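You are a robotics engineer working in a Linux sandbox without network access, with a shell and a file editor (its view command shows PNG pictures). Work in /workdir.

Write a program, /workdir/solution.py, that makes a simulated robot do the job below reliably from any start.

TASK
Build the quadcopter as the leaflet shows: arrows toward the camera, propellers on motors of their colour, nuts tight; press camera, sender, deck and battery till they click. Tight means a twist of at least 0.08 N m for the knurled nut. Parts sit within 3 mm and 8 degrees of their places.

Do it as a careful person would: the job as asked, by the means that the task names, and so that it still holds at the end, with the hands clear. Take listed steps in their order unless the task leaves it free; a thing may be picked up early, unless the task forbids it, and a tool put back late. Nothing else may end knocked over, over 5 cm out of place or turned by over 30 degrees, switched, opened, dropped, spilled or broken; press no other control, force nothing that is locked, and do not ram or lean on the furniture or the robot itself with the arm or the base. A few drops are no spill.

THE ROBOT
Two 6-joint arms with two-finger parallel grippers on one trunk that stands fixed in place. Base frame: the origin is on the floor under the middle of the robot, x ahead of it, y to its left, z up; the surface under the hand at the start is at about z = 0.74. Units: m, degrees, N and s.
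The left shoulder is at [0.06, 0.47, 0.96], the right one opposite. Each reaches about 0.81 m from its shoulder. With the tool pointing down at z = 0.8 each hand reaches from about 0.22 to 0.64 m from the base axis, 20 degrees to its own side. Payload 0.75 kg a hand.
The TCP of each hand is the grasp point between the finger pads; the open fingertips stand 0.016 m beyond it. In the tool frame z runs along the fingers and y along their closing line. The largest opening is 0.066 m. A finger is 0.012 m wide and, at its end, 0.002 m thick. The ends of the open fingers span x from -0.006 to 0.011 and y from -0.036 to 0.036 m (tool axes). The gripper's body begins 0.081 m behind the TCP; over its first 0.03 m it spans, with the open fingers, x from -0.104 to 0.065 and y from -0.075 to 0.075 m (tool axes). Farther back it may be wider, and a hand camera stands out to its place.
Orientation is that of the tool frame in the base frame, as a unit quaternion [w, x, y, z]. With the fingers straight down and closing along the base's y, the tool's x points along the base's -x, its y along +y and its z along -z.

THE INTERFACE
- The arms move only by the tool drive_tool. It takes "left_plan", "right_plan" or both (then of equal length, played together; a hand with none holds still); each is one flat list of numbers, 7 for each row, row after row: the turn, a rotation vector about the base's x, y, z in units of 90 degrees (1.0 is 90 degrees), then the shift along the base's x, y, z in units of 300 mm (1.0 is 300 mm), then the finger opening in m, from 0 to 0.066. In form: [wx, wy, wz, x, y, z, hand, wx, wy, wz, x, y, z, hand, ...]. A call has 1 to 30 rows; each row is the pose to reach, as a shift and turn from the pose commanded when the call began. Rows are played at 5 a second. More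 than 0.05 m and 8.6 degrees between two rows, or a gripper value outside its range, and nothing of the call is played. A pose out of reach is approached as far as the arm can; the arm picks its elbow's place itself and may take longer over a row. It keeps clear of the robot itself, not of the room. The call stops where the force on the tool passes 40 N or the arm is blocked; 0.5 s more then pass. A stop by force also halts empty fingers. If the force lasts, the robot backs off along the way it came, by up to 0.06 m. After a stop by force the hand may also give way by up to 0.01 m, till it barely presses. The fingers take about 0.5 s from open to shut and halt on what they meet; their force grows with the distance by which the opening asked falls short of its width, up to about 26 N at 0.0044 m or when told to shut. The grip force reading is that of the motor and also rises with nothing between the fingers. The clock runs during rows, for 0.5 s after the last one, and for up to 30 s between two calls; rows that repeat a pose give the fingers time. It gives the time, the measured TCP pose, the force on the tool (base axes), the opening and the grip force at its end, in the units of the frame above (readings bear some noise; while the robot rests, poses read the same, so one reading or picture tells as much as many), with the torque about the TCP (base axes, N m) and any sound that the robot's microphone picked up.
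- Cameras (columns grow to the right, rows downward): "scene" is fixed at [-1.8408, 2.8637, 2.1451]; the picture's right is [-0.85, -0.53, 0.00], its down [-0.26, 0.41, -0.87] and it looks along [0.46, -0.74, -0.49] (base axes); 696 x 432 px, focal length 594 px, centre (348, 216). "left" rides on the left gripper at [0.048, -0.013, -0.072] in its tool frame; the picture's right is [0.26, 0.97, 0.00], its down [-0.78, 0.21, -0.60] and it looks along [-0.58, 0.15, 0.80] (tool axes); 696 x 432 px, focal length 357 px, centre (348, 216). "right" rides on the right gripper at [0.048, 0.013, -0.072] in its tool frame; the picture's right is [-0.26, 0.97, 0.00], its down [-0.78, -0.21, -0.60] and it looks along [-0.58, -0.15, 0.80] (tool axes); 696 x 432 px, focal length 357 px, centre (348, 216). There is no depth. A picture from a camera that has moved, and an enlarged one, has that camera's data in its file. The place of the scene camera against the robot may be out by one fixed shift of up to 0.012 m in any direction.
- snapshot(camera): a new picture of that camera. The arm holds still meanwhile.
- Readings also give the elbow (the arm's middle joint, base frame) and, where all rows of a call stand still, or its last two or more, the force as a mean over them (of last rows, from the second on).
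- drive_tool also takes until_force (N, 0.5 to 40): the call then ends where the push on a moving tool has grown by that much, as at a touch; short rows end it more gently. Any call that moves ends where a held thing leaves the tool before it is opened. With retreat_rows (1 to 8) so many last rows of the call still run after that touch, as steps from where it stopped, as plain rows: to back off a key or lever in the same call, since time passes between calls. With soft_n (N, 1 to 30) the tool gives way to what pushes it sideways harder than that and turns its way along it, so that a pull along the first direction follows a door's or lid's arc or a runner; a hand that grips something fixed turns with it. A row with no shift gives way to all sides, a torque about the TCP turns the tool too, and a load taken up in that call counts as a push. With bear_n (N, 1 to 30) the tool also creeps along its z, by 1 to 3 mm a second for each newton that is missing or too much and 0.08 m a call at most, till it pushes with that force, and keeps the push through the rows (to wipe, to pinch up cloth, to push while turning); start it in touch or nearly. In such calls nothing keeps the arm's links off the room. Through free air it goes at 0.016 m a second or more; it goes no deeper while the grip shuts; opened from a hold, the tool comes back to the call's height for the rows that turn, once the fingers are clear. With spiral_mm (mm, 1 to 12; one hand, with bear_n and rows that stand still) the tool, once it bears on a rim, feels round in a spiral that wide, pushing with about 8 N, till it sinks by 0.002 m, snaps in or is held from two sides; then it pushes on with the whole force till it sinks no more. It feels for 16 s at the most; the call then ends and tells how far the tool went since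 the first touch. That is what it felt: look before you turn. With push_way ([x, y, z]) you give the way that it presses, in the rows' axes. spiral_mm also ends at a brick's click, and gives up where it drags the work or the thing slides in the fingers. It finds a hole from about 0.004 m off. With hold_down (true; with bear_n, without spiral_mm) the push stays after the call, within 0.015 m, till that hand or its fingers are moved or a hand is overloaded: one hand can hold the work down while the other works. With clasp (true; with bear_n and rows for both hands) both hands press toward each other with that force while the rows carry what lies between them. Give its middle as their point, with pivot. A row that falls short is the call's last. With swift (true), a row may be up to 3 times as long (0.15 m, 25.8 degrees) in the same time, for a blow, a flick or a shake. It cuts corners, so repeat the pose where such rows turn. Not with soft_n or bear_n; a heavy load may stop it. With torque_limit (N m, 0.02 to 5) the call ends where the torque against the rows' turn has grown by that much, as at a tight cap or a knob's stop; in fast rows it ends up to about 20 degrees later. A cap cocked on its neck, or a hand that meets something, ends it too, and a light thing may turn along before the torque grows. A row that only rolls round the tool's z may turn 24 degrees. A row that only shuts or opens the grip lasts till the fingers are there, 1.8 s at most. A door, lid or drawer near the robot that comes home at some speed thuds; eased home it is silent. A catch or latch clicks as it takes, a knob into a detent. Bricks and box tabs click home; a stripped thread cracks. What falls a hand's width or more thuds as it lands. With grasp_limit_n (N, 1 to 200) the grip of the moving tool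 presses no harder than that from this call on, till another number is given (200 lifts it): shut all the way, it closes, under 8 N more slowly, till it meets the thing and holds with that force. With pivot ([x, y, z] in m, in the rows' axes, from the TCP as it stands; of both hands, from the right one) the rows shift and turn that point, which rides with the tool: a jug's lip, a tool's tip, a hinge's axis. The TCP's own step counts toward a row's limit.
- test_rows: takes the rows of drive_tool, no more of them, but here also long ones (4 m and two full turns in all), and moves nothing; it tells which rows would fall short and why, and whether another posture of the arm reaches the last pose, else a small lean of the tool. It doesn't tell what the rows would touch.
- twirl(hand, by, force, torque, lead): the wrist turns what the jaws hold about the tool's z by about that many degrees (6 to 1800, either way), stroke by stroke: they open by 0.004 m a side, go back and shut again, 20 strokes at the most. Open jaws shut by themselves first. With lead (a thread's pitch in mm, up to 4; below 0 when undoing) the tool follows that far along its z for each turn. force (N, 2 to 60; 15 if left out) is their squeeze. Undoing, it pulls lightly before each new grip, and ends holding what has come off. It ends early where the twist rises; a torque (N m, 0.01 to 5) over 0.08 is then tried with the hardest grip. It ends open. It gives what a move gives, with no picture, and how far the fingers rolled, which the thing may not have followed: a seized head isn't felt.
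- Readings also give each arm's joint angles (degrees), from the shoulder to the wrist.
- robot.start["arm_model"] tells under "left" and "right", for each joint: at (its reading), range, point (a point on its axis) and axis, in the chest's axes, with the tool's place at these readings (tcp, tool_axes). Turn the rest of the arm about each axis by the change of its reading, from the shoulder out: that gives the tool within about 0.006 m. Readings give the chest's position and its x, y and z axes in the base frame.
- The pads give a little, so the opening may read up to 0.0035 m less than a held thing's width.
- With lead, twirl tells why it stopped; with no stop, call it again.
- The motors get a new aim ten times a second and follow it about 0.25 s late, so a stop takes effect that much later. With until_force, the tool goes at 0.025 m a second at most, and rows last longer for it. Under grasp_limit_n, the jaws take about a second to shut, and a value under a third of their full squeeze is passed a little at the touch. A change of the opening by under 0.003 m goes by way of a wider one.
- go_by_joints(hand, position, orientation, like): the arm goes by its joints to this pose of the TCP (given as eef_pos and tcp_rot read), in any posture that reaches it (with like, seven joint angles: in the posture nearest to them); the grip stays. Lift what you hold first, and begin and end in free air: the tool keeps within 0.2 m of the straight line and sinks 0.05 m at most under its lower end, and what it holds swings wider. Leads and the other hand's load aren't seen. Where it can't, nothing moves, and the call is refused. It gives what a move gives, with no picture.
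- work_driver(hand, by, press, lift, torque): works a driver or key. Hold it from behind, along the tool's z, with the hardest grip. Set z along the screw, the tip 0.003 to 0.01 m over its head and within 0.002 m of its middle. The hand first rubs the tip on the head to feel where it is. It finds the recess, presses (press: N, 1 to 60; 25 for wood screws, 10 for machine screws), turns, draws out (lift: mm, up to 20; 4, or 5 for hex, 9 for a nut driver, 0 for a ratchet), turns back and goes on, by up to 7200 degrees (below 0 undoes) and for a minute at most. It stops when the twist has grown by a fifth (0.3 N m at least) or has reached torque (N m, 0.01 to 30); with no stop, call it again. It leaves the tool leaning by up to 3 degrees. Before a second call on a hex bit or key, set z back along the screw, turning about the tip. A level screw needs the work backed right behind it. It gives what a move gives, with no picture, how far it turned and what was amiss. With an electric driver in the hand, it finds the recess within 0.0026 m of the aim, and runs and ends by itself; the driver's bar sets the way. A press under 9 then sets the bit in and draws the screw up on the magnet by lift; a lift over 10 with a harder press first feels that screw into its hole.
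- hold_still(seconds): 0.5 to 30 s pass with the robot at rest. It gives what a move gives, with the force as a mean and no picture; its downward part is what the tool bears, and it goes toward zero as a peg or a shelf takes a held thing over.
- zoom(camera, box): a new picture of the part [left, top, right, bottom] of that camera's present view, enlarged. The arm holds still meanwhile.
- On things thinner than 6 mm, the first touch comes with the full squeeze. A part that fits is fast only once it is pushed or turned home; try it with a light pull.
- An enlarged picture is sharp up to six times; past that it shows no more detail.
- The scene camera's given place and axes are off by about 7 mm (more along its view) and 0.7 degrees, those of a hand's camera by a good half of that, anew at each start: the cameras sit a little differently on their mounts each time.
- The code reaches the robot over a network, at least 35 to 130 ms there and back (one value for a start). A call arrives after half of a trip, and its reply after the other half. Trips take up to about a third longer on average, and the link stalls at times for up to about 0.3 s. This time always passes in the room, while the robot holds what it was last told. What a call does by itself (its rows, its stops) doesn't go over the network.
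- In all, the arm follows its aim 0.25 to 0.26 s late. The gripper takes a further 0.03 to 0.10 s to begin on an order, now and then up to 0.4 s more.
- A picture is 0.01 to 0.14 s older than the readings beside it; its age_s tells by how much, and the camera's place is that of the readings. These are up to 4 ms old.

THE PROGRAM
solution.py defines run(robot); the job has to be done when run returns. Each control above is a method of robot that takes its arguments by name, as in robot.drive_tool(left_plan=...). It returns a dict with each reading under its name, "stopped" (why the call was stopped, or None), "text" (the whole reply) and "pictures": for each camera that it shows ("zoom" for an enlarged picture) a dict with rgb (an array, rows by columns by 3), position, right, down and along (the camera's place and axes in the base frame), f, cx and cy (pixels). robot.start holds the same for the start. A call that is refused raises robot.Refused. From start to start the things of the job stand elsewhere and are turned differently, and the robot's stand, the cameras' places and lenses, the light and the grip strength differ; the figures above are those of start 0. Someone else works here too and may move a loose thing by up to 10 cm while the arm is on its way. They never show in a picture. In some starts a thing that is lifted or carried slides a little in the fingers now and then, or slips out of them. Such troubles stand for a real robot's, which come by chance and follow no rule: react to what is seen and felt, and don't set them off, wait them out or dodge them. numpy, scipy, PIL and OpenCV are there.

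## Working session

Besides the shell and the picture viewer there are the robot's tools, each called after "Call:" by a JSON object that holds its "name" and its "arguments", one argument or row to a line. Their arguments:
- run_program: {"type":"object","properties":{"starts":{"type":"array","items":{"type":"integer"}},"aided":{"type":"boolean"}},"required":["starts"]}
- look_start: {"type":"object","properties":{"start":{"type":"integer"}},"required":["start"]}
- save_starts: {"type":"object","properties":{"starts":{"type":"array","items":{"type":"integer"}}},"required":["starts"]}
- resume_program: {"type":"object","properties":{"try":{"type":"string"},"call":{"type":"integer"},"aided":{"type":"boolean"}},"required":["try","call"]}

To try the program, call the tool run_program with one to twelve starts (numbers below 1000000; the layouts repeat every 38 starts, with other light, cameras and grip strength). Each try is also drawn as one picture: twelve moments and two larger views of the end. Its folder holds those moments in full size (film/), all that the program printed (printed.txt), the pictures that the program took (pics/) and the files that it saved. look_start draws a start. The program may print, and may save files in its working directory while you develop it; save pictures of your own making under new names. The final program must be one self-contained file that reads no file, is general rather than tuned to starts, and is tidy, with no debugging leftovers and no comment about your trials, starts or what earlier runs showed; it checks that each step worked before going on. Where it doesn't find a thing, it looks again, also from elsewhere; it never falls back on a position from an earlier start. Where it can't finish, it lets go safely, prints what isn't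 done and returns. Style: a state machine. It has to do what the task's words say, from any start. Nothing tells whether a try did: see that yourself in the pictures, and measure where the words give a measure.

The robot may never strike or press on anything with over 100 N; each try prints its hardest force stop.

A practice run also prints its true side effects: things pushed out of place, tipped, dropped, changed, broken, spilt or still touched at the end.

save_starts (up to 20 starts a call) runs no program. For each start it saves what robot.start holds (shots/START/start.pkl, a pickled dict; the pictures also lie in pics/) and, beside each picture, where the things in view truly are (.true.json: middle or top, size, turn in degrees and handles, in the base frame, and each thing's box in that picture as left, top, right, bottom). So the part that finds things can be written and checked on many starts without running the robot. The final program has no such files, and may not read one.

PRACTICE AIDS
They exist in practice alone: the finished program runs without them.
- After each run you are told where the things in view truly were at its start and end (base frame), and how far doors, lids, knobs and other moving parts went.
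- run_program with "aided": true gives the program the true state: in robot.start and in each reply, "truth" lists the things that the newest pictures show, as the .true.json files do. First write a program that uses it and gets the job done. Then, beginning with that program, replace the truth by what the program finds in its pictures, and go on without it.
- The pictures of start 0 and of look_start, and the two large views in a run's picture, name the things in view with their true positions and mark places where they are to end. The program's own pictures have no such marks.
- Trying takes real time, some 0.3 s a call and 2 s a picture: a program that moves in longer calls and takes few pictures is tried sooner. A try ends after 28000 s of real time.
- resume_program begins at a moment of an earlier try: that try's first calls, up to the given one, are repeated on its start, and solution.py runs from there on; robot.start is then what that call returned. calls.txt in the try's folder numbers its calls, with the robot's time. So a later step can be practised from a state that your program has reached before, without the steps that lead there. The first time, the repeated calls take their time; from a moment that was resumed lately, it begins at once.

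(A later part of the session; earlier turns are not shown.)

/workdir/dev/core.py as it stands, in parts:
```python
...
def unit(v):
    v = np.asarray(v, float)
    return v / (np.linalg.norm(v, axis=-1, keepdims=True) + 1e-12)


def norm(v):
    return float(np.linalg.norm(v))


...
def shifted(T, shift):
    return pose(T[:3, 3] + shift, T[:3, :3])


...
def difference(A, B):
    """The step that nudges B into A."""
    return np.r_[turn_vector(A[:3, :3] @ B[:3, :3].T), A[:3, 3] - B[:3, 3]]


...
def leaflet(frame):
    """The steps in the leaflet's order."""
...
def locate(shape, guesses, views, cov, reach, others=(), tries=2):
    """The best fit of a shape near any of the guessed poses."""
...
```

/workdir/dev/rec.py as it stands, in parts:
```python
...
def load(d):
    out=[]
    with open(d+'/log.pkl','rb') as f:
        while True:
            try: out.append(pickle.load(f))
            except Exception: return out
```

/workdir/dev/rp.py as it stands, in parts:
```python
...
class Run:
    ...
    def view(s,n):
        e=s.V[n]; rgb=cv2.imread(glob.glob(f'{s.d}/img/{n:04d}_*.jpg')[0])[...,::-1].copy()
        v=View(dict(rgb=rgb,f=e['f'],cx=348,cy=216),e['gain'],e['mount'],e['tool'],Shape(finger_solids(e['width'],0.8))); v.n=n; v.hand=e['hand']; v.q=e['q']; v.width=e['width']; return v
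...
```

```bash
cd /workdir/dev; cat > tr.py <<'E'
"""tr.py run name a-b: truth changes of things whose name contains name"""
import sys,numpy as np
from rec import load
L=load('/workdir/runs/'+sys.argv[1]); a,b=map(int,sys.argv[3].split('-')); last={}
for e in L[a:b]:
    for x in e['r'].get('truth') or []:
        if sys.argv[2] in x['name']:
            s=np.r_[np.array(x['centre'])*1000,x.get('yaw',0),x.get('tilt',0)]
            if x['name'] not in last or np.abs(s-last[x['name']]).max()>float((sys.argv+[2])[4]): print(e['n'],e['tag'],x['name'],s.round(1).tolist()); last[x['name']]=s
E
python tr.py 021_start7 frame 700-1063;  python tr.py 021_start7 blue 700-1063 4; python rp.py 021_start7 3 520 811 813 815 819 825 832 834 836 838
```

```text
700 screw quadcopter frame [368.0, -36.0, 763.0, 96.0, 0.0]
777 screw quadcopter frame [367.0, -39.0, 764.0, 94.0, 0.0]
796 drag quadcopter frame [341.0, -49.0, 763.0, 108.0, 0.0]
816 recover quadcopter frame [340.0, -53.0, 763.0, 111.0, 0.0]
818 approach quadcopter frame [340.0, -57.0, 763.0, 113.0, 0.0]
1041 insert quadcopter frame [337.0, -58.0, 763.0, 112.0, 0.0]
700 screw blue flight board [368.0, -36.0, 765.0, 96.0, 0.0]
700 screw blue propeller [279.0, 37.0, 774.0, -84.0, 0.0]
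722 approach blue propeller [457.0, -110.0, 774.0, -84.0, 0.0]
723 grasp blue propeller [279.0, 38.0, 774.0, -84.0, 0.0]
723 grasp blue propeller [457.0, -110.0, 774.0, -84.0, 0.0]
724 grasp blue propeller [279.0, 38.0, 774.0, -84.0, 0.0]
724 grasp blue propeller [457.0, -110.0, 774.0, -84.0, 0.0]
725 grasp blue propeller [279.0, 38.0, 774.0, -84.0, 0.0]
725 grasp blue propeller [457.0, -110.0, 774.0, -84.0, 0.0]
726 grasp blue propeller [279.0, 38.0, 774.0, -84.0, 0.0]
726 grasp blue propeller [457.0, -110.0, 774.0, -84.0, 0.0]
727 grasp blue propeller [279.0, 38.0, 774.0, -84.0, 0.0]
727 grasp blue propeller [457.0, -110.0, 774.0, -84.0, 0.0]
728 grasp blue propeller [279.0, 38.0, 774.0, -84.0, 0.0]
728 grasp blue propeller [457.0, -110.0, 774.0, -84.0, 0.0]
729 grasp blue propeller [279.0, 38.0, 774.0, -84.0, 0.0]
729 grasp blue propeller [457.0, -110.0, 774.0, -84.0, 0.0]
730 grasp blue propeller [279.0, 38.0, 774.0, -84.0, 0.0]
730 grasp blue propeller [457.0, -110.0, 774.0, -84.0, 0.0]
731 grasp blue propeller [279.0, 38.0, 774.0, -84.0, 0.0]
731 grasp blue propeller [457.0, -110.0, 774.0, -84.0, 0.0]
732 grasp blue propeller [279.0, 38.0, 774.0, -84.0, 0.0]
732 grasp blue propeller [457.0, -110.0, 774.0, -84.0, 0.0]
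733 grasp blue propeller [279.0, 38.0, 774.0, -84.0, 0.0]
733 grasp blue propeller [457.0, -110.0, 774.0, -84.0, 0.0]
734 grasp blue propeller [279.0, 38.0, 774.0, -84.0, 0.0]
734 grasp blue propeller [457.0, -110.0, 774.0, -84.0, 0.0]
735 carry blue propeller [279.0, 38.0, 774.0, -84.0, 0.0]
735 carry blue propeller [457.0, -110.0, 774.0, -84.0, 0.0]
736 align blue propeller [279.0, 38.0, 774.0, -84.0, 0.0]
736 align blue propeller [457.0, -110.0, 774.0, -84.0, 0.0]
737 align blue propeller [279.0, 38.0, 774.0, -84.0, 0.0]
737 align blue propeller [457.0, -110.0, 774.0, -84.0, 0.0]
738 insert blue propeller [279.0, 38.0, 774.0, -84.0, 0.0]
738 insert blue propeller [457.0, -110.0, 774.0, -84.0, 0.0]
739 insert blue propeller [279.0, 38.0, 774.0, -84.0, 0.0]
739 insert blue propeller [457.0, -110.0, 774.0, -84.0, 0.0]
740 insert blue propeller [279.0, 38.0, 774.0, -84.0, 0.0]
740 insert blue propeller [457.0, -110.0, 774.0, -84.0, 0.0]
741 insert blue propeller [279.0, 38.0, 774.0, -84.0, 0.0]
741 insert blue propeller [457.0, -110.0, 774.0, -84.0, 0.0]
742 insert blue propeller [279.0, 38.0, 774.0, -84.0, 0.0]
742 insert blue propeller [457.0, -110.0, 774.0, -84.0, 0.0]
743 insert blue propeller [279.0, 38.0, 774.0, -84.0, 0.0]
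743 insert blue propeller [457.0, -110.0, 774.0, -84.0, 0.0]
744 insert blue propeller [279.0, 38.0, 774.0, -84.0, 0.0]
744 insert blue propeller [457.0, -110.0, 774.0, -84.0, 0.0]
745 insert blue propeller [279.0, 38.0, 774.0, -84.0, 0.0]
745 insert blue propeller [456.0, -111.0, 774.0, -85.0, 0.0]
746 insert blue propeller [279.0, 38.0, 774.0, -84.0, 0.0]
746 insert blue propeller [456.0, -111.0, 774.0, -85.0, 0.0]
747 release blue propeller [279.0, 38.0, 774.0, -84.0, 0.0]
747 release blue propeller [456.0, -111.0, 774.0, -85.0, 0.0]
748 release blue propeller [279.0, 38.0, 774.0, -84.0, 0.0]
748 release blue propeller [456.0, -111.0, 774.0, -85.0, 0.0]
749 release blue propeller [279.0, 38.0, 774.0, -84.0, 0.0]
749 release blue propeller [456.0, -111.0, 774.0, -85.0, 0.0]
750 inspect blue propeller [279.0, 38.0, 774.0, -84.0, 0.0]
750 inspect blue propeller [456.0, -111.0, 774.0, -85.0, 0.0]
751 inspect blue propeller [279.0, 38.0, 774.0, -84.0, 0.0]
751 inspect blue propeller [456.0, -111.0, 774.0, -85.0, 0.0]
752 screw blue propeller [279.0, 38.0, 774.0, -84.0, 0.0]
752 screw blue propeller [456.0, -111.0, 774.0, -85.0, 0.0]
753 screw blue propeller [279.0, 38.0, 774.0, -84.0, 0.0]
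753 screw blue propeller [456.0, -111.0, 774.0, -85.0, 0.0]
754 screw blue propeller [279.0, 38.0, 774.0, -84.0, 0.0]
754 screw blue propeller [456.0, -111.0, 774.0, -85.0, 0.0]
755 screw blue propeller [279.0, 38.0, 774.0, -84.0, 0.0]
755 screw blue propeller [456.0, -111.0, 774.0, -85.0, 0.0]
756 screw blue propeller [279.0, 38.0, 774.0, -84.0, 0.0]
756 screw blue propeller [456.0, -111.0, 774.0, -85.0, 0.0]
757 screw blue propeller [279.0, 38.0, 774.0, -84.0, 0.0]
757 screw blue propeller [456.0, -111.0, 774.0, -85.0, 0.0]
758 screw blue propeller [279.0, 38.0, 774.0, -85.0, 1.0]
758 screw blue propeller [455.0, -112.0, 776.0, -85.0, 1.0]
759 screw blue propeller [279.0, 38.0, 774.0, -85.0, 0.0]
759 screw blue propeller [455.0, -113.0, 774.0, -85.0, 0.0]
760 screw blue propeller [279.0, 38.0, 774.0, -85.0, 0.0]
760 screw blue propeller [455.0, -113.0, 774.0, -85.0, 0.0]
761 screw blue propeller [279.0, 38.0, 774.0, -85.0, 0.0]
761 screw blue propeller [455.0, -113.0, 774.0, -85.0, 0.0]
762 screw blue propeller [279.0, 38.0, 774.0, -85.0, 0.0]
762 screw blue propeller [455.0, -113.0, 774.0, -85.0, 0.0]
763 screw blue propeller [279.0, 38.0, 774.0, -85.0, 0.0]
763 screw blue propeller [455.0, -113.0, 774.0, -85.0, 0.0]
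764 screw blue propeller [279.0, 38.0, 774.0, -85.0, 0.0]
764 screw blue propeller [455.0, -113.0, 774.0, -85.0, 0.0]
765 screw blue propeller [279.0, 38.0, 774.0, -85.0, 0.0]
765 screw blue propeller [455.0, -113.0, 774.0, -85.0, 0.0]
766 screw blue propeller [280.0, 38.0, 774.0, -85.0, 0.0]
766 screw blue propeller [455.0, -114.0, 774.0, -85.0, 0.0]
767 screw blue propeller [280.0, 38.0, 774.0, -85.0, 0.0]
767 screw blue propeller [455.0, -114.0, 774.0, -85.0, 0.0]
768 screw blue propeller [280.0, 38.0, 774.0, -85.0, 0.0]
768 screw blue propeller [455.0, -114.0, 774.0, -85.0, 0.0]
769 screw blue propeller [280.0, 38.0, 774.0, -85.0, 0.0]
769 screw blue propeller [455.0, -115.0, 774.0, -85.0, 0.0]
770 screw blue propeller [280.0, 38.0, 774.0, -85.0, 0.0]
770 screw blue propeller [455.0, -115.0, 774.0, -85.0, 0.0]
771 screw blue propeller [280.0, 38.0, 774.0, -85.0, 0.0]
771 screw blue propeller [455.0, -115.0, 774.0, -85.0, 0.0]
772 screw blue propeller [281.0, 38.0, 774.0, -85.0, 0.0]
772 screw blue propeller [455.0, -115.0, 775.0, -86.0, 0.0]
773 screw blue propeller [281.0, 37.0, 774.0, -85.0, 0.0]
773 screw blue propeller [455.0, -115.0, 774.0, -85.0, 0.0]
774 screw blue propeller [281.0, 37.0, 774.0, -85.0, 0.0]
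774 screw blue propeller [455.0, -115.0, 774.0, -85.0, 0.0]
775 screw blue propeller [281.0, 37.0, 774.0, -85.0, 0.0]
775 screw blue propeller [455.0, -115.0, 774.0, -85.0, 0.0]
776 screw blue propeller [281.0, 37.0, 774.0, -85.0, 0.0]
776 screw blue propeller [455.0, -115.0, 774.0, -85.0, 0.0]
777 screw blue propeller [280.0, 37.0, 774.0, -86.0, 0.0]
777 screw blue propeller [454.0, -116.0, 774.0, -86.0, 0.0]
778 screw blue propeller [280.0, 37.0, 774.0, -86.0, 0.0]
778 screw blue propeller [454.0, -116.0, 774.0, -86.0, 0.0]
779 screw blue propeller [280.0, 37.0, 774.0, -86.0, 0.0]
779 screw blue propeller [454.0, -116.0, 774.0, -86.0, 0.0]
780 screw blue propeller [280.0, 37.0, 774.0, -86.0, 0.0]
780 screw blue propeller [454.0, -116.0, 774.0, -86.0, 0.0]
781 screw blue propeller [280.0, 37.0, 774.0, -86.0, 0.0]
781 screw blue propeller [454.0, -116.0, 774.0, -86.0, 0.0]
782 screw blue propeller [282.0, 39.0, 774.0, -85.0, 0.0]
782 screw blue propeller [456.0, -114.0, 774.0, -86.0, 0.0]
783 screw blue propeller [282.0, 39.0, 774.0, -85.0, 0.0]
783 screw blue propeller [456.0, -114.0, 774.0, -86.0, 0.0]
784 screw blue propeller [282.0, 39.0, 774.0, -85.0, 0.0]
784 screw blue propeller [456.0, -114.0, 774.0, -86.0, 0.0]
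785 screw blue propeller [282.0, 39.0, 774.0, -85.0, 0.0]
785 screw blue propeller [456.0, -114.0, 774.0, -86.0, 0.0]
786 choose blue propeller [282.0, 39.0, 774.0, -85.0, 0.0]
786 choose blue propeller [456.0, -114.0, 774.0, -86.0, 0.0]
787 choose blue propeller [282.0, 39.0, 774.0, -85.0, 0.0]
787 choose blue propeller [456.0, -114.0, 774.0, -86.0, 0.0]
788 approach blue propeller [282.0, 39.0, 774.0, -85.0, 0.0]
788 approach blue propeller [456.0, -114.0, 774.0, -86.0, 0.0]
789 approach blue propeller [282.0, 39.0, 774.0, -85.0, 0.0]
789 approach blue propeller [456.0, -114.0, 774.0, -86.0, 0.0]
790 grasp blue propeller [282.0, 39.0, 774.0, -85.0, 0.0]
790 grasp blue propeller [456.0, -114.0, 774.0, -86.0, 0.0]
791 grasp blue propeller [282.0, 39.0, 774.0, -85.0, 0.0]
791 grasp blue propeller [456.0, -114.0, 774.0, -86.0, 0.0]
792 grasp blue propeller [282.0, 39.0, 774.0, -85.0, 0.0]
792 grasp blue propeller [456.0, -114.0, 774.0, -86.0, 0.0]
793 grasp blue propeller [282.0, 39.0, 774.0, -85.0, 0.0]
793 grasp blue propeller [456.0, -114.0, 774.0, -86.0, 0.0]
794 grasp blue propeller [282.0, 39.0, 774.0, -85.0, 0.0]
794 grasp blue propeller [456.0, -114.0, 774.0, -86.0, 0.0]
795 grasp blue propeller [282.0, 39.0, 774.0, -85.0, 0.0]
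795 grasp blue propeller [456.0, -114.0, 774.0, -86.0, 0.0]
796 drag blue flight board [342.0, -49.0, 765.0, 108.0, 0.0]
796 drag blue propeller [238.0, 3.0, 774.0, -70.0, 0.0]
796 drag blue propeller [445.0, -101.0, 774.0, -71.0, 0.0]
797 drag blue propeller [236.0, -2.0, 774.0, -69.0, 0.0]
797 drag blue propeller [445.0, -101.0, 774.0, -70.0, 0.0]
798 drag blue propeller [235.0, -2.0, 774.0, -63.0, 0.0]
798 drag blue propeller [445.0, -101.0, 774.0, -70.0, 0.0]
799 search blue propeller [235.0, -2.0, 774.0, -63.0, 0.0]
799 search blue propeller [445.0, -101.0, 774.0, -70.0, 0.0]
800 search blue propeller [235.0, -2.0, 774.0, -63.0, 0.0]
800 search blue propeller [445.0, -101.0, 774.0, -70.0, 0.0]
801 search blue propeller [235.0, -2.0, 774.0, -63.0, 0.0]
801 search blue propeller [445.0, -101.0, 774.0, -70.0, 0.0]
802 search blue propeller [235.0, -2.0, 774.0, -63.0, 0.0]
802 search blue propeller [445.0, -101.0, 774.0, -70.0, 0.0]
803 search blue propeller [235.0, -2.0, 774.0, -63.0, 0.0]
803 search blue propeller [445.0, -101.0, 774.0, -70.0, 0.0]
804 search blue propeller [235.0, -2.0, 774.0, -63.0, 0.0]
804 search blue propeller [445.0, -101.0, 774.0, -70.0, 0.0]
805 search blue propeller [235.0, -2.0, 774.0, -63.0, 0.0]
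805 search blue propeller [445.0, -101.0, 774.0, -70.0, 0.0]
806 search blue propeller [235.0, -2.0, 774.0, -63.0, 0.0]
806 search blue propeller [445.0, -101.0, 774.0, -70.0, 0.0]
807 choose blue propeller [235.0, -2.0, 774.0, -63.0, 0.0]
807 choose blue propeller [445.0, -101.0, 774.0, -70.0, 0.0]
808 approach blue propeller [235.0, -2.0, 774.0, -63.0, 0.0]
808 approach blue propeller [445.0, -101.0, 774.0, -70.0, 0.0]
809 approach blue propeller [235.0, -2.0, 774.0, -63.0, 0.0]
817 recover blue flight board [340.0, -54.0, 765.0, 111.0, 0.0]
817 recover blue propeller [233.0, -8.0, 774.0, -53.0, 0.0]
818 approach blue propeller [232.0, -14.0, 774.0, -53.0, 0.0]
822 grasp blue propeller [232.0, -14.0, 774.0, -48.0, 0.0]
832 search blue propeller [447.0, -101.0, 774.0, -67.0, 0.0]
833 search blue propeller [232.0, -14.0, 774.0, -48.0, 0.0]
833 search blue propeller [447.0, -101.0, 774.0, -67.0, 0.0]
834 search blue propeller [232.0, -14.0, 774.0, -48.0, 0.0]
834 search blue propeller [447.0, -101.0, 774.0, -67.0, 0.0]
835 search blue propeller [232.0, -14.0, 774.0, -48.0, 0.0]
835 search blue propeller [447.0, -101.0, 774.0, -67.0, 0.0]
836 search blue propeller [232.0, -14.0, 774.0, -48.0, 0.0]
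836 search blue propeller [447.0, -101.0, 774.0, -67.0, 0.0]
837 search blue propeller [232.0, -14.0, 774.0, -48.0, 0.0]
837 search blue propeller [447.0, -101.0, 774.0, -67.0, 0.0]
838 search blue propeller [232.0, -14.0, 774.0, -48.0, 0.0]
838 search blue propeller [447.0, -101.0, 774.0, -67.0, 0.0]
839 survey blue propeller [232.0, -14.0, 774.0, -48.0, 0.0]
839 survey blue propeller [447.0, -101.0, 774.0, -67.0, 0.0]
840 survey blue propeller [232.0, -14.0, 774.0, -48.0, 0.0]
840 survey blue propeller [447.0, -101.0, 774.0, -67.0, 0.0]
841 survey blue propeller [232.0, -14.0, 774.0, -48.0, 0.0]
841 survey blue propeller [447.0, -101.0, 774.0, -67.0, 0.0]
842 survey blue propeller [232.0, -14.0, 774.0, -48.0, 0.0]
842 survey blue propeller [447.0, -101.0, 774.0, -67.0, 0.0]
843 survey blue propeller [232.0, -14.0, 774.0, -48.0, 0.0]
843 survey blue propeller [447.0, -101.0, 774.0, -67.0, 0.0]
844 survey blue propeller [232.0, -14.0, 774.0, -48.0, 0.0]
844 survey blue propeller [447.0, -101.0, 774.0, -67.0, 0.0]
845 survey blue propeller [232.0, -14.0, 774.0, -48.0, 0.0]
845 survey blue propeller [447.0, -101.0, 774.0, -67.0, 0.0]
846 survey blue propeller [232.0, -14.0, 774.0, -48.0, 0.0]
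846 survey blue propeller [447.0, -101.0, 774.0, -67.0, 0.0]
847 survey blue propeller [232.0, -14.0, 774.0, -48.0, 0.0]
847 survey blue propeller [447.0, -101.0, 774.0, -67.0, 0.0]
848 survey blue propeller [232.0, -14.0, 774.0, -48.0, 0.0]
848 survey blue propeller [447.0, -101.0, 774.0, -67.0, 0.0]
849 survey blue propeller [232.0, -14.0, 774.0, -48.0, 0.0]
849 survey blue propeller [447.0, -101.0, 774.0, -67.0, 0.0]
850 survey blue propeller [232.0, -14.0, 774.0, -48.0, 0.0]
850 survey blue propeller [447.0, -101.0, 774.0, -67.0, 0.0]
851 survey blue propeller [232.0, -14.0, 774.0, -48.0, 0.0]
851 survey blue propeller [447.0, -101.0, 774.0, -67.0, 0.0]
852 survey blue propeller [232.0, -14.0, 774.0, -48.0, 0.0]
852 survey blue propeller [447.0, -101.0, 774.0, -67.0, 0.0]
853 survey blue propeller [232.0, -14.0, 774.0, -48.0, 0.0]
853 survey blue propeller [447.0, -101.0, 774.0, -67.0, 0.0]
854 survey blue propeller [232.0, -14.0, 774.0, -48.0, 0.0]
854 survey blue propeller [447.0, -101.0, 774.0, -67.0, 0.0]
855 survey blue propeller [232.0, -14.0, 774.0, -48.0, 0.0]
855 survey blue propeller [447.0, -101.0, 774.0, -67.0, 0.0]
856 survey blue propeller [232.0, -14.0, 774.0, -48.0, 0.0]
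856 survey blue propeller [447.0, -101.0, 774.0, -67.0, 0.0]
857 survey blue propeller [232.0, -14.0, 774.0, -48.0, 0.0]
857 survey blue propeller [447.0, -101.0, 774.0, -67.0, 0.0]
858 survey blue propeller [232.0, -14.0, 774.0, -48.0, 0.0]
858 survey blue propeller [447.0, -101.0, 774.0, -67.0, 0.0]
859 survey blue propeller [232.0, -14.0, 774.0, -48.0, 0.0]
859 survey blue propeller [447.0, -101.0, 774.0, -67.0, 0.0]
860 survey blue propeller [232.0, -14.0, 774.0, -48.0, 0.0]
860 survey blue propeller [447.0, -101.0, 774.0, -67.0, 0.0]
861 survey blue propeller [232.0, -14.0, 774.0, -48.0, 0.0]
861 survey blue propeller [447.0, -101.0, 774.0, -67.0, 0.0]
862 survey blue propeller [232.0, -14.0, 774.0, -48.0, 0.0]
862 survey blue propeller [447.0, -101.0, 774.0, -67.0, 0.0]
863 survey blue propeller [232.0, -14.0, 774.0, -48.0, 0.0]
863 survey blue propeller [447.0, -101.0, 774.0, -67.0, 0.0]
864 survey blue propeller [232.0, -14.0, 774.0, -48.0, 0.0]
< truncated lines 252-352 >
...rvey blue propeller [447.0, -101.0, 774.0, -67.0, 0.0]
915 survey blue propeller [232.0, -14.0, 774.0, -48.0, 0.0]
915 survey blue propeller [447.0, -101.0, 774.0, -67.0, 0.0]
916 survey blue propeller [232.0, -14.0, 774.0, -48.0, 0.0]
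916 survey blue propeller [447.0, -101.0, 774.0, -67.0, 0.0]
917 survey blue propeller [232.0, -14.0, 774.0, -48.0, 0.0]
917 survey blue propeller [447.0, -101.0, 774.0, -67.0, 0.0]
918 survey blue propeller [232.0, -14.0, 774.0, -48.0, 0.0]
918 survey blue propeller [447.0, -101.0, 774.0, -67.0, 0.0]
919 survey blue propeller [232.0, -14.0, 774.0, -48.0, 0.0]
919 survey blue propeller [447.0, -101.0, 774.0, -67.0, 0.0]
920 survey blue propeller [232.0, -14.0, 774.0, -48.0, 0.0]
920 survey blue propeller [447.0, -101.0, 774.0, -67.0, 0.0]
921 survey blue propeller [232.0, -14.0, 774.0, -48.0, 0.0]
921 survey blue propeller [447.0, -101.0, 774.0, -67.0, 0.0]
922 survey blue propeller [232.0, -14.0, 774.0, -48.0, 0.0]
922 survey blue propeller [447.0, -101.0, 774.0, -67.0, 0.0]
923 survey blue propeller [232.0, -14.0, 774.0, -48.0, 0.0]
923 survey blue propeller [447.0, -101.0, 774.0, -67.0, 0.0]
924 survey blue propeller [232.0, -14.0, 774.0, -48.0, 0.0]
924 survey blue propeller [447.0, -101.0, 774.0, -67.0, 0.0]
925 survey blue propeller [232.0, -14.0, 774.0, -48.0, 0.0]
925 survey blue propeller [447.0, -101.0, 774.0, -67.0, 0.0]
926 survey blue propeller [232.0, -14.0, 774.0, -48.0, 0.0]
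926 survey blue propeller [447.0, -101.0, 774.0, -67.0, 0.0]
927 survey blue propeller [232.0, -14.0, 774.0, -48.0, 0.0]
927 survey blue propeller [447.0, -101.0, 774.0, -67.0, 0.0]
928 survey blue propeller [232.0, -14.0, 774.0, -48.0, 0.0]
928 survey blue propeller [447.0, -101.0, 774.0, -67.0, 0.0]
929 survey blue propeller [232.0, -14.0, 774.0, -48.0, 0.0]
929 survey blue propeller [447.0, -101.0, 774.0, -67.0, 0.0]
930 survey blue propeller [232.0, -14.0, 774.0, -48.0, 0.0]
930 survey blue propeller [447.0, -101.0, 774.0, -67.0, 0.0]
931 survey blue propeller [232.0, -14.0, 774.0, -48.0, 0.0]
931 survey blue propeller [447.0, -101.0, 774.0, -67.0, 0.0]
932 survey blue propeller [232.0, -14.0, 774.0, -48.0, 0.0]
932 survey blue propeller [447.0, -101.0, 774.0, -67.0, 0.0]
933 survey blue propeller [232.0, -14.0, 774.0, -48.0, 0.0]
933 survey blue propeller [447.0, -101.0, 774.0, -67.0, 0.0]
934 survey blue propeller [232.0, -14.0, 774.0, -48.0, 0.0]
934 survey blue propeller [447.0, -101.0, 774.0, -67.0, 0.0]
935 survey blue propeller [232.0, -14.0, 774.0, -48.0, 0.0]
935 survey blue propeller [447.0, -101.0, 774.0, -67.0, 0.0]
936 survey blue propeller [232.0, -14.0, 774.0, -48.0, 0.0]
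936 survey blue propeller [447.0, -101.0, 774.0, -67.0, 0.0]
937 survey blue propeller [232.0, -14.0, 774.0, -48.0, 0.0]
937 survey blue propeller [447.0, -101.0, 774.0, -67.0, 0.0]
938 survey blue propeller [232.0, -14.0, 774.0, -48.0, 0.0]
938 survey blue propeller [447.0, -101.0, 774.0, -67.0, 0.0]
939 survey blue propeller [232.0, -14.0, 774.0, -48.0, 0.0]
939 survey blue propeller [447.0, -101.0, 774.0, -67.0, 0.0]
940 survey blue propeller [232.0, -14.0, 774.0, -48.0, 0.0]
940 survey blue propeller [447.0, -101.0, 774.0, -67.0, 0.0]
941 carry blue propeller [232.0, -14.0, 774.0, -48.0, 0.0]
941 carry blue propeller [447.0, -101.0, 774.0, -67.0, 0.0]
942 align blue propeller [232.0, -14.0, 774.0, -48.0, 0.0]
942 align blue propeller [447.0, -101.0, 774.0, -67.0, 0.0]
943 align blue propeller [232.0, -14.0, 774.0, -48.0, 0.0]
943 align blue propeller [447.0, -101.0, 774.0, -67.0, 0.0]
944 insert blue propeller [232.0, -14.0, 774.0, -48.0, 0.0]
944 insert blue propeller [447.0, -101.0, 774.0, -67.0, 0.0]
945 insert blue propeller [232.0, -14.0, 774.0, -48.0, 0.0]
945 insert blue propeller [447.0, -101.0, 774.0, -67.0, 0.0]
946 insert blue propeller [232.0, -14.0, 774.0, -48.0, 0.0]
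946 insert blue propeller [447.0, -101.0, 774.0, -67.0, 0.0]
947 insert blue propeller [232.0, -14.0, 774.0, -48.0, 0.0]
947 insert blue propeller [447.0, -101.0, 774.0, -67.0, 0.0]
948 insert blue propeller [232.0, -14.0, 774.0, -48.0, 0.0]
948 insert blue propeller [447.0, -101.0, 774.0, -67.0, 0.0]
949 insert blue propeller [232.0, -14.0, 774.0, -48.0, 0.0]
949 insert blue propeller [447.0, -101.0, 774.0, -67.0, 0.0]
950 insert blue propeller [232.0, -14.0, 774.0, -48.0, 0.0]
950 insert blue propeller [447.0, -101.0, 774.0, -67.0, 0.0]
951 insert blue propeller [232.0, -14.0, 774.0, -48.0, 0.0]
951 insert blue propeller [447.0, -101.0, 774.0, -67.0, 0.0]
952 insert blue propeller [232.0, -14.0, 774.0, -48.0, 0.0]
952 insert blue propeller [447.0, -101.0, 774.0, -67.0, 0.0]
953 release blue propeller [232.0, -14.0, 774.0, -48.0, 0.0]
953 release blue propeller [447.0, -101.0, 774.0, -67.0, 0.0]
954 release blue propeller [232.0, -14.0, 774.0, -48.0, 0.0]
954 release blue propeller [447.0, -101.0, 774.0, -67.0, 0.0]
955 release blue propeller [232.0, -14.0, 774.0, -48.0, 0.0]
955 release blue propeller [447.0, -101.0, 774.0, -67.0, 0.0]
956 inspect blue propeller [232.0, -14.0, 774.0, -48.0, 0.0]
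956 inspect blue propeller [447.0, -101.0, 774.0, -67.0, 0.0]
957 inspect blue propeller [232.0, -14.0, 774.0, -48.0, 0.0]
957 inspect blue propeller [447.0, -101.0, 774.0, -67.0, 0.0]
958 screw blue propeller [232.0, -14.0, 774.0, -48.0, 0.0]
958 screw blue propeller [447.0, -101.0, 774.0, -67.0, 0.0]
959 screw blue propeller [232.0, -14.0, 774.0, -48.0, 0.0]
959 screw blue propeller [447.0, -101.0, 774.0, -67.0, 0.0]
960 screw blue propeller [232.0, -14.0, 774.0, -48.0, 0.0]
960 screw blue propeller [447.0, -101.0, 774.0, -67.0, 0.0]
961 screw blue propeller [232.0, -14.0, 774.0, -48.0, 0.0]
961 screw blue propeller [447.0, -101.0, 774.0, -67.0, 0.0]
962 screw blue propeller [232.0, -14.0, 774.0, -49.0, 0.0]
962 screw blue propeller [447.0, -101.0, 774.0, -67.0, 0.0]
963 screw blue propeller [232.0, -14.0, 774.0, -49.0, 0.0]
963 screw blue propeller [447.0, -101.0, 774.0, -67.0, 0.0]
964 screw blue propeller [232.0, -14.0, 774.0, -49.0, 0.0]
964 screw blue propeller [447.0, -101.0, 774.0, -67.0, 0.0]
965 screw blue propeller [232.0, -14.0, 774.0, -49.0, 0.0]
965 screw blue propeller [447.0, -101.0, 774.0, -67.0, 0.0]
966 screw blue propeller [232.0, -14.0, 774.0, -49.0, 0.0]
966 screw blue propeller [447.0, -101.0, 774.0, -67.0, 0.0]
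967 screw blue propeller [232.0, -14.0, 774.0, -49.0, 0.0]
967 screw blue propeller [447.0, -101.0, 774.0, -67.0, 0.0]
968 screw blue propeller [232.0, -13.0, 774.0, -49.0, 0.0]
968 screw blue propeller [446.0, -101.0, 774.0, -67.0, 0.0]
969 screw blue propeller [232.0, -13.0, 774.0, -49.0, 0.0]
969 screw blue propeller [446.0, -101.0, 774.0, -67.0, 0.0]
970 screw blue propeller [232.0, -13.0, 774.0, -49.0, 0.0]
970 screw blue propeller [446.0, -101.0, 774.0, -67.0, 0.0]
971 screw blue propeller [232.0, -13.0, 775.0, -49.0, 0.0]
971 screw blue propeller [446.0, -101.0, 774.0, -67.0, 0.0]
972 screw blue propeller [232.0, -13.0, 774.0, -49.0, 0.0]
972 screw blue propeller [446.0, -101.0, 774.0, -67.0, 0.0]
973 screw blue propeller [232.0, -13.0, 774.0, -49.0, 0.0]
973 screw blue propeller [446.0, -101.0, 774.0, -67.0, 0.0]
974 screw blue propeller [232.0, -13.0, 774.0, -49.0, 0.0]
974 screw blue propeller [446.0, -102.0, 774.0, -67.0, 0.0]
975 screw blue propeller [232.0, -13.0, 774.0, -49.0, 0.0]
975 screw blue propeller [446.0, -102.0, 774.0, -67.0, 0.0]
976 screw blue propeller [232.0, -13.0, 774.0, -49.0, 0.0]
976 screw blue propeller [446.0, -102.0, 774.0, -67.0, 0.0]
977 screw blue propeller [232.0, -13.0, 774.0, -49.0, 0.0]
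977 screw blue propeller [446.0, -102.0, 774.0, -67.0, 0.0]
978 screw blue propeller [232.0, -13.0, 774.0, -49.0, 0.0]
978 screw blue propeller [446.0, -102.0, 774.0, -67.0, 0.0]
979 screw blue propeller [232.0, -13.0, 774.0, -49.0, 0.0]
979 screw blue propeller [446.0, -102.0, 775.0, -67.0, 0.0]
980 screw blue propeller [232.0, -14.0, 774.0, -49.0, 0.0]
980 screw blue propeller [446.0, -102.0, 774.0, -67.0, 0.0]
981 screw blue propeller [232.0, -14.0, 774.0, -49.0, 0.0]
981 screw blue propeller [446.0, -102.0, 774.0, -67.0, 0.0]
982 screw blue propeller [232.0, -13.0, 774.0, -49.0, 0.0]
982 screw blue propeller [445.0, -103.0, 774.0, -68.0, 0.0]
983 screw blue propeller [232.0, -13.0, 774.0, -49.0, 0.0]
983 screw blue propeller [445.0, -103.0, 774.0, -68.0, 0.0]
984 screw blue propeller [232.0, -13.0, 774.0, -49.0, 0.0]
984 screw blue propeller [445.0, -103.0, 774.0, -68.0, 0.0]
985 screw blue propeller [232.0, -13.0, 774.0, -49.0, 0.0]
985 screw blue propeller [445.0, -102.0, 774.0, -67.0, 0.0]
986 screw blue propeller [231.0, -13.0, 774.0, -49.0, 0.0]
986 screw blue propeller [445.0, -103.0, 774.0, -67.0, 0.0]
987 screw blue propeller [231.0, -12.0, 774.0, -50.0, 0.0]
987 screw blue propeller [444.0, -103.0, 774.0, -68.0, 0.0]
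988 screw blue propeller [231.0, -12.0, 774.0, -50.0, 0.0]
988 screw blue propeller [444.0, -103.0, 774.0, -68.0, 0.0]
989 screw blue propeller [231.0, -12.0, 774.0, -50.0, 0.0]
989 screw blue propeller [444.0, -103.0, 774.0, -68.0, 0.0]
990 choose blue propeller [231.0, -12.0, 774.0, -50.0, 0.0]
990 choose blue propeller [444.0, -103.0, 774.0, -68.0, 0.0]
991 choose blue propeller [231.0, -12.0, 774.0, -50.0, 0.0]
991 choose blue propeller [444.0, -103.0, 774.0, -68.0, 0.0]
992 approach blue propeller [231.0, -12.0, 774.0, -50.0, 0.0]
992 approach blue propeller [444.0, -103.0, 774.0, -68.0, 0.0]
1004 set_down blue propeller [231.0, -12.0, 774.0, -50.0, 0.0]
1004 set_down blue propeller [444.0, -103.0, 774.0, -68.0, 0.0]
1005 set_down blue propeller [231.0, -12.0, 774.0, -50.0, 0.0]
1005 set_down blue propeller [444.0, -103.0, 774.0, -68.0, 0.0]
1006 set_down blue propeller [231.0, -12.0, 774.0, -50.0, 0.0]
1006 set_down blue propeller [444.0, -103.0, 774.0, -68.0, 0.0]
1007 set_down blue propeller [231.0, -12.0, 774.0, -50.0, 0.0]
1007 set_down blue propeller [444.0, -103.0, 774.0, -68.0, 0.0]
1008 release blue propeller [231.0, -12.0, 774.0, -50.0, 0.0]
1008 release blue propeller [444.0, -103.0, 774.0, -68.0, 0.0]
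1009 release blue propeller [231.0, -12.0, 774.0, -50.0, 0.0]
1009 release blue propeller [444.0, -103.0, 774.0, -68.0, 0.0]
1010 release blue propeller [231.0, -12.0, 774.0, -50.0, 0.0]
1010 release blue propeller [444.0, -103.0, 774.0, -68.0, 0.0]
1011 inspect blue propeller [231.0, -12.0, 774.0, -50.0, 0.0]
1011 inspect blue propeller [444.0, -103.0, 774.0, -68.0, 0.0]
1012 inspect blue propeller [231.0, -12.0, 774.0, -50.0, 0.0]
1024 align blue propeller [444.0, -103.0, 774.0, -68.0, 0.0]
1025 align blue propeller [231.0, -12.0, 774.0, -50.0, 0.0]
1025 align blue propeller [444.0, -103.0, 774.0, -68.0, 0.0]
1026 insert blue propeller [231.0, -12.0, 774.0, -50.0, 0.0]
1026 insert blue propeller [444.0, -103.0, 774.0, -68.0, 0.0]
1027 insert blue propeller [231.0, -12.0, 774.0, -50.0, 0.0]
1027 insert blue propeller [444.0, -103.0, 774.0, -68.0, 0.0]
1028 insert blue propeller [231.0, -12.0, 774.0, -50.0, 0.0]
1028 insert blue propeller [444.0, -103.0, 774.0, -68.0, 0.0]
1029 insert blue propeller [231.0, -12.0, 774.0, -50.0, 0.0]
1029 insert blue propeller [444.0, -103.0, 774.0, -68.0, 0.0]
1030 insert blue propeller [231.0, -12.0, 774.0, -50.0, 0.0]
1030 insert blue propeller [444.0, -103.0, 774.0, -68.0, 0.0]
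1031 insert blue propeller [231.0, -12.0, 774.0, -50.0, 0.0]
1031 insert blue propeller [444.0, -103.0, 774.0, -68.0, 0.0]
1032 insert blue propeller [231.0, -12.0, 774.0, -50.0, 0.0]
1032 insert blue propeller [444.0, -103.0, 774.0, -68.0, 0.0]
1033 insert blue propeller [231.0, -12.0, 774.0, -50.0, 0.0]
1033 insert blue propeller [444.0, -103.0, 774.0, -68.0, 0.0]
1034 insert blue propeller [231.0, -12.0, 774.0, -50.0, 0.0]
1034 insert blue propeller [444.0, -103.0, 774.0, -68.0, 0.0]
1035 insert blue propeller [231.0, -12.0, 774.0, -50.0, 0.0]
1035 insert blue propeller [444.0, -103.0, 774.0, -68.0, 0.0]
1036 insert blue propeller [231.0, -12.0, 774.0, -50.0, 0.0]
1036 insert blue propeller [444.0, -103.0, 774.0, -68.0, 0.0]
1037 insert blue propeller [231.0, -12.0, 774.0, -50.0, 0.0]
1037 insert blue propeller [444.0, -103.0, 774.0, -68.0, 0.0]
1038 insert blue propeller [231.0, -12.0, 774.0, -50.0, 0.0]
1038 insert blue propeller [444.0, -103.0, 774.0, -68.0, 0.0]
1039 insert blue propeller [231.0, -12.0, 774.0, -50.0, 0.0]
1039 insert blue propeller [444.0, -103.0, 774.0, -68.0, 0.0]
1040 insert blue propeller [231.0, -12.0, 774.0, -50.0, 0.0]
1040 insert blue propeller [444.0, -103.0, 774.0, -68.0, 0.0]
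1041 insert blue propeller [231.0, -12.0, 774.0, -50.0, 0.0]
1041 insert blue propeller [444.0, -103.0, 774.0, -68.0, 0.0]
1042 insert blue propeller [231.0, -12.0, 774.0, -50.0, 0.0]
1042 insert blue propeller [444.0, -103.0, 774.0, -68.0, 0.0]
1043 insert blue propeller [231.0, -12.0, 774.0, -50.0, 0.0]
1043 insert blue propeller [444.0, -103.0, 774.0, -68.0, 0.0]
1044 insert blue propeller [231.0, -12.0, 774.0, -50.0, 0.0]
1044 insert blue propeller [444.0, -103.0, 774.0, -68.0, 0.0]
1045 insert blue propeller [231.0, -12.0, 774.0, -50.0, 0.0]
1045 insert blue propeller [444.0, -103.0, 774.0, -68.0, 0.0]
1046 insert blue propeller [231.0, -12.0, 774.0, -50.0, 0.0]
1046 insert blue propeller [444.0, -103.0, 774.0, -68.0, 0.0]
1047 insert blue propeller [230.0, -13.0, 774.0, -50.0, 0.0]
1047 insert blue propeller [444.0, -104.0, 774.0, -68.0, 0.0]
1048 insert blue propeller [230.0, -13.0, 774.0, -50.0, 0.0]
1048 insert blue propeller [444.0, -104.0, 774.0, -68.0, 0.0]
1049 press blue propeller [230.0, -13.0, 774.0, -50.0, 0.0]
1049 press blue propeller [444.0, -104.0, 774.0, -68.0, 0.0]
1050 press blue propeller [230.0, -13.0, 774.0, -50.0, 0.0]
1050 press blue propeller [444.0, -104.0, 774.0, -68.0, 0.0]
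1051 press blue propeller [230.0, -13.0, 774.0, -50.0, 0.0]
1051 press blue propeller [444.0, -104.0, 774.0, -68.0, 0.0]
1052 release blue propeller [230.0, -13.0, 774.0, -50.0, 0.0]
1052 release blue propeller [444.0, -104.0, 774.0, -68.0, 0.0]
1053 release blue propeller [230.0, -13.0, 774.0, -50.0, 0.0]
1053 release blue propeller [444.0, -104.0, 774.0, -68.0, 0.0]
1054 release blue propeller [230.0, -13.0, 774.0, -50.0, 0.0]
1054 release blue propeller [444.0, -104.0, 774.0, -68.0, 0.0]
1055 inspect blue propeller [230.0, -13.0, 774.0, -50.0, 0.0]
1055 inspect blue propeller [444.0, -104.0, 774.0, -68.0, 0.0]
1056 inspect blue propeller [230.0, -13.0, 774.0, -50.0, 0.0]
1056 inspect blue propeller [444.0, -104.0, 774.0, -68.0, 0.0]
1057 check blue propeller [230.0, -13.0, 774.0, -50.0, 0.0]
1057 check blue propeller [444.0, -104.0, 774.0, -68.0, 0.0]
1058 check blue propeller [230.0, -13.0, 774.0, -50.0, 0.0]
1060 check blue propeller [444.0, -104.0, 774.0, -68.0, 0.0]
1061 check blue propeller [230.0, -13.0, 774.0, -50.0, 0.0]
1061 check blue propeller [444.0, -104.0, 774.0, -68.0, 0.0]
1062 check blue propeller [230.0, -13.0, 774.0, -50.0, 0.0]
1062 check blue propeller [444.0, -104.0, 774.0, -68.0, 0.0]
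```

View /tmp/m.png

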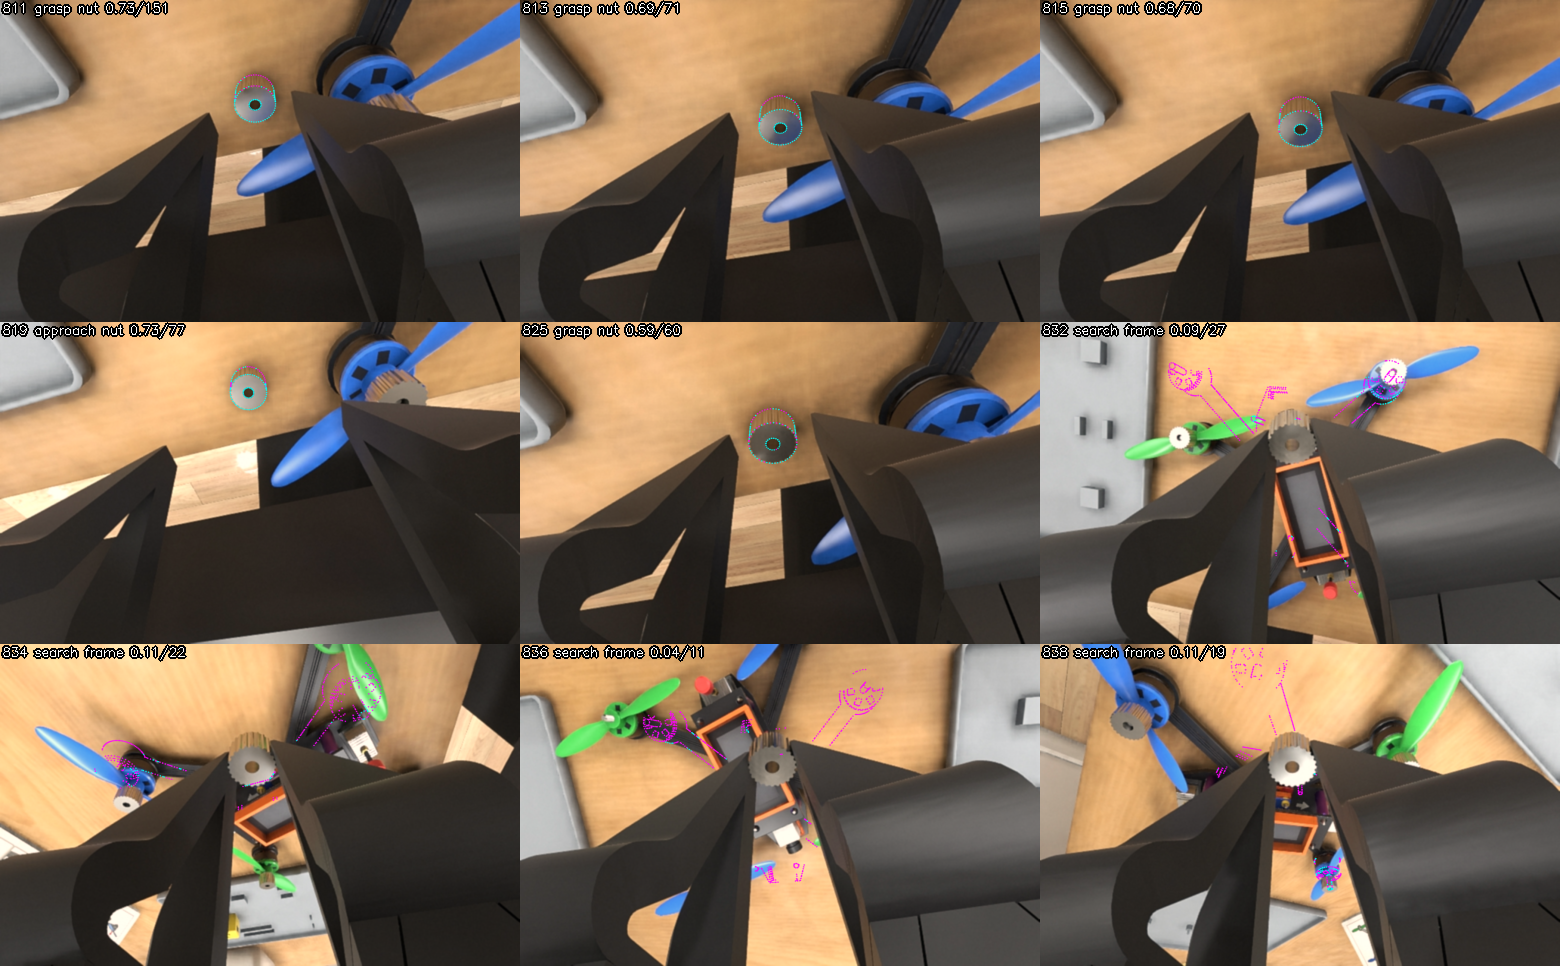

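```bash
cd /workdir/dev; cp -r ../src ../old/src_021
sed -i 's/^for e in L\[a:b\]:/shown=0\nfor e in L[a:b]:/; s/: print(e\[.n.\],e\[.tag.\],x\[.name.\],s.round(1).tolist()); last/: shown+=1; shown>25 and sys.exit(); print(e["n"],e["tag"],x["name"],s.round(1).tolist()); last/' tr.py
cat > t_thr.py <<'E'
from rp import *
import collections
Q=collections.defaultdict(list); E=collections.defaultdict(list); S=collections.defaultdict(list); rng=np.random.default_rng(0)
for d in sorted(glob.glob('/workdir/runs/021_*')):
    r=Run(d); steps=leaflet(r.kinds['frame'])
    for i,f in enumerate(r.fits):
        if f['tag'] in('approach','grasp','inspect') and f['fit']!='frame':
            k=r.kinds[f['fit']]; Q[k.name].append(f['q'])
            if rng.random()<0.35:
                v=r.view(f['views'][0]); g=shifted(f['guess'],(k.shape.radius*1.0+25)*unit(-v.T[:3,1]*[1,1,0]+0.5*rng.normal(size=3)*[1,1,0]))
                e=locate(k.shape,[g],[v],f['cov'],12)
                if e.outlines and sum(o.weight.sum() for o in e.outlines)>30: E[k.name].append(e.quality)
            if f['tag']=='inspect' and r.fits[i+1]['fit']=='frame' and r.fits[i+1]['views']==f['views']:
                F=r.fits[i+1]['T']; m=min((difference(f['T'],F@s.seat) for s in steps if s.kind is k),key=lambda m:norm(m[3:])); s=unit(f['T'][:3,3]-r.view(f['views'][0]).eye)
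                S[k.name].append([norm(m[:3]),norm(np.cross(m[3:],s)),m[3:]@s,m[5]])
np.set_printoptions(precision=2,suppress=True,linewidth=200)
for k in Q: print(f'{k:16}',np.percentile(Q[k],[0,2,10,50]),'empty',np.percentile(E[k] or [0],[50,90,100]),'sits',np.min(S[k],0)[2:].round(1),np.max(S[k],0).round(1))
E
time python t_thr.py 2>&1 | head -20; python - <<'E'
from rec import load
L=load('/workdir/runs/021_start10'); print([x for x in L[360]['r']['truth'] if 'flight' in x['name']])
E
```

```text
Traceback (most recent call last):
  File "/workdir/dev/t_thr.py", line 13, in <module>
    if f['tag']=='inspect' and r.fits[i+1]['fit']=='frame' and r.fits[i+1]['views']==f['views']:
                               ~~~~~~^^^^^
IndexError: list index out of range
[{'name': 'blue flight board', 'centre': [0.352, 0.025, 0.751], 'size': [0.038, 0.038, 0.006], 'yaw': -173.0, 'tilt': 152, 'foot_top_z': [0.74, 0.763]}, {'name': 'white flight camera', 'centre': [0.423, 0.339, 0.75], 'size': [0.019, 0.026, 0.02], 'yaw': -107.0, 'tilt': 0, 'foot_top_z': [0.74, 0.76]}, {'name': 'yellow flight battery', 'centre': [0.561, 0.194, 0.759], 'size': [0.035, 0.072, 0.03], 'yaw': -164.0, 'tilt': 0, 'foot_top_z': [0.744, 0.774]}]
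real	0m6.150s
user	0m5.624s
sys	0m0.358s
```

```bash
cd /workdir/dev; sed -i 's/enumerate(r.fits):/enumerate(r.fits[:-1]):/' t_thr.py; time python t_thr.py 2>&1 | head -20
```

```text
power board      [0.46 0.47 0.49 0.57] empty [0.02 0.04 0.05] sits [-0.9  0. ] [0.6 0.6 0.2 0.9]
spacer           [0.51 0.63 0.73 0.85] empty [0.03 0.13 0.27] sits [-0.4 -0.6] [0.8 0.9 0.9 0.4]
flight board     [0.   0.15 0.18 0.57] empty [0.03 0.18 0.31] sits [-1.1  0.5] [ 1.2  0.6 -0.5  1.2]
camera           [0.   0.14 0.48 0.62] empty [0.01 0.14 0.16] sits [ 0.4 -1.5] [ 1.3  0.2  1.7 -0.4]
sender           [0.43 0.46 0.48 0.59] empty [0.03 0.09 0.1 ] sits [-0.1 -3.4] [1.2 0.5 3.6 0.2]
standoff         [0.3  0.37 0.47 0.64] empty [0.   0.03 0.2 ] sits [-3.  -2.4] [1.7 0.9 2.7 2.9]
deck             [0.49 0.5  0.53 0.64] empty [0.12 0.25 0.31] sits [-0.2 -1.3] [0.6 0.5 1.5 0.1]
blue propeller   [0.34 0.48 0.6  0.73] empty [0.   0.22 0.27] sits [-2.1 -0.4] [1.2 4.2 0.4 1.9]
green propeller  [0.55 0.58 0.64 0.72] empty [0.   0.29 0.6 ] sits [-1.4 -1.5] [0.9 0.6 1.7 1.4]
nut              [0.23 0.34 0.46 0.71] empty [0.07 0.17 0.21] sits [-0.6 -1.9] [8.9 0.3 2.  0.7]
battery          [0.34 0.35 0.36 0.55] empty [0.03 0.22 0.29] sits [-0.4 -1. ] [1.9 0.6 1.  0.3]
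real	0m20.971s
user	0m19.342s
sys	0m1.203s
```

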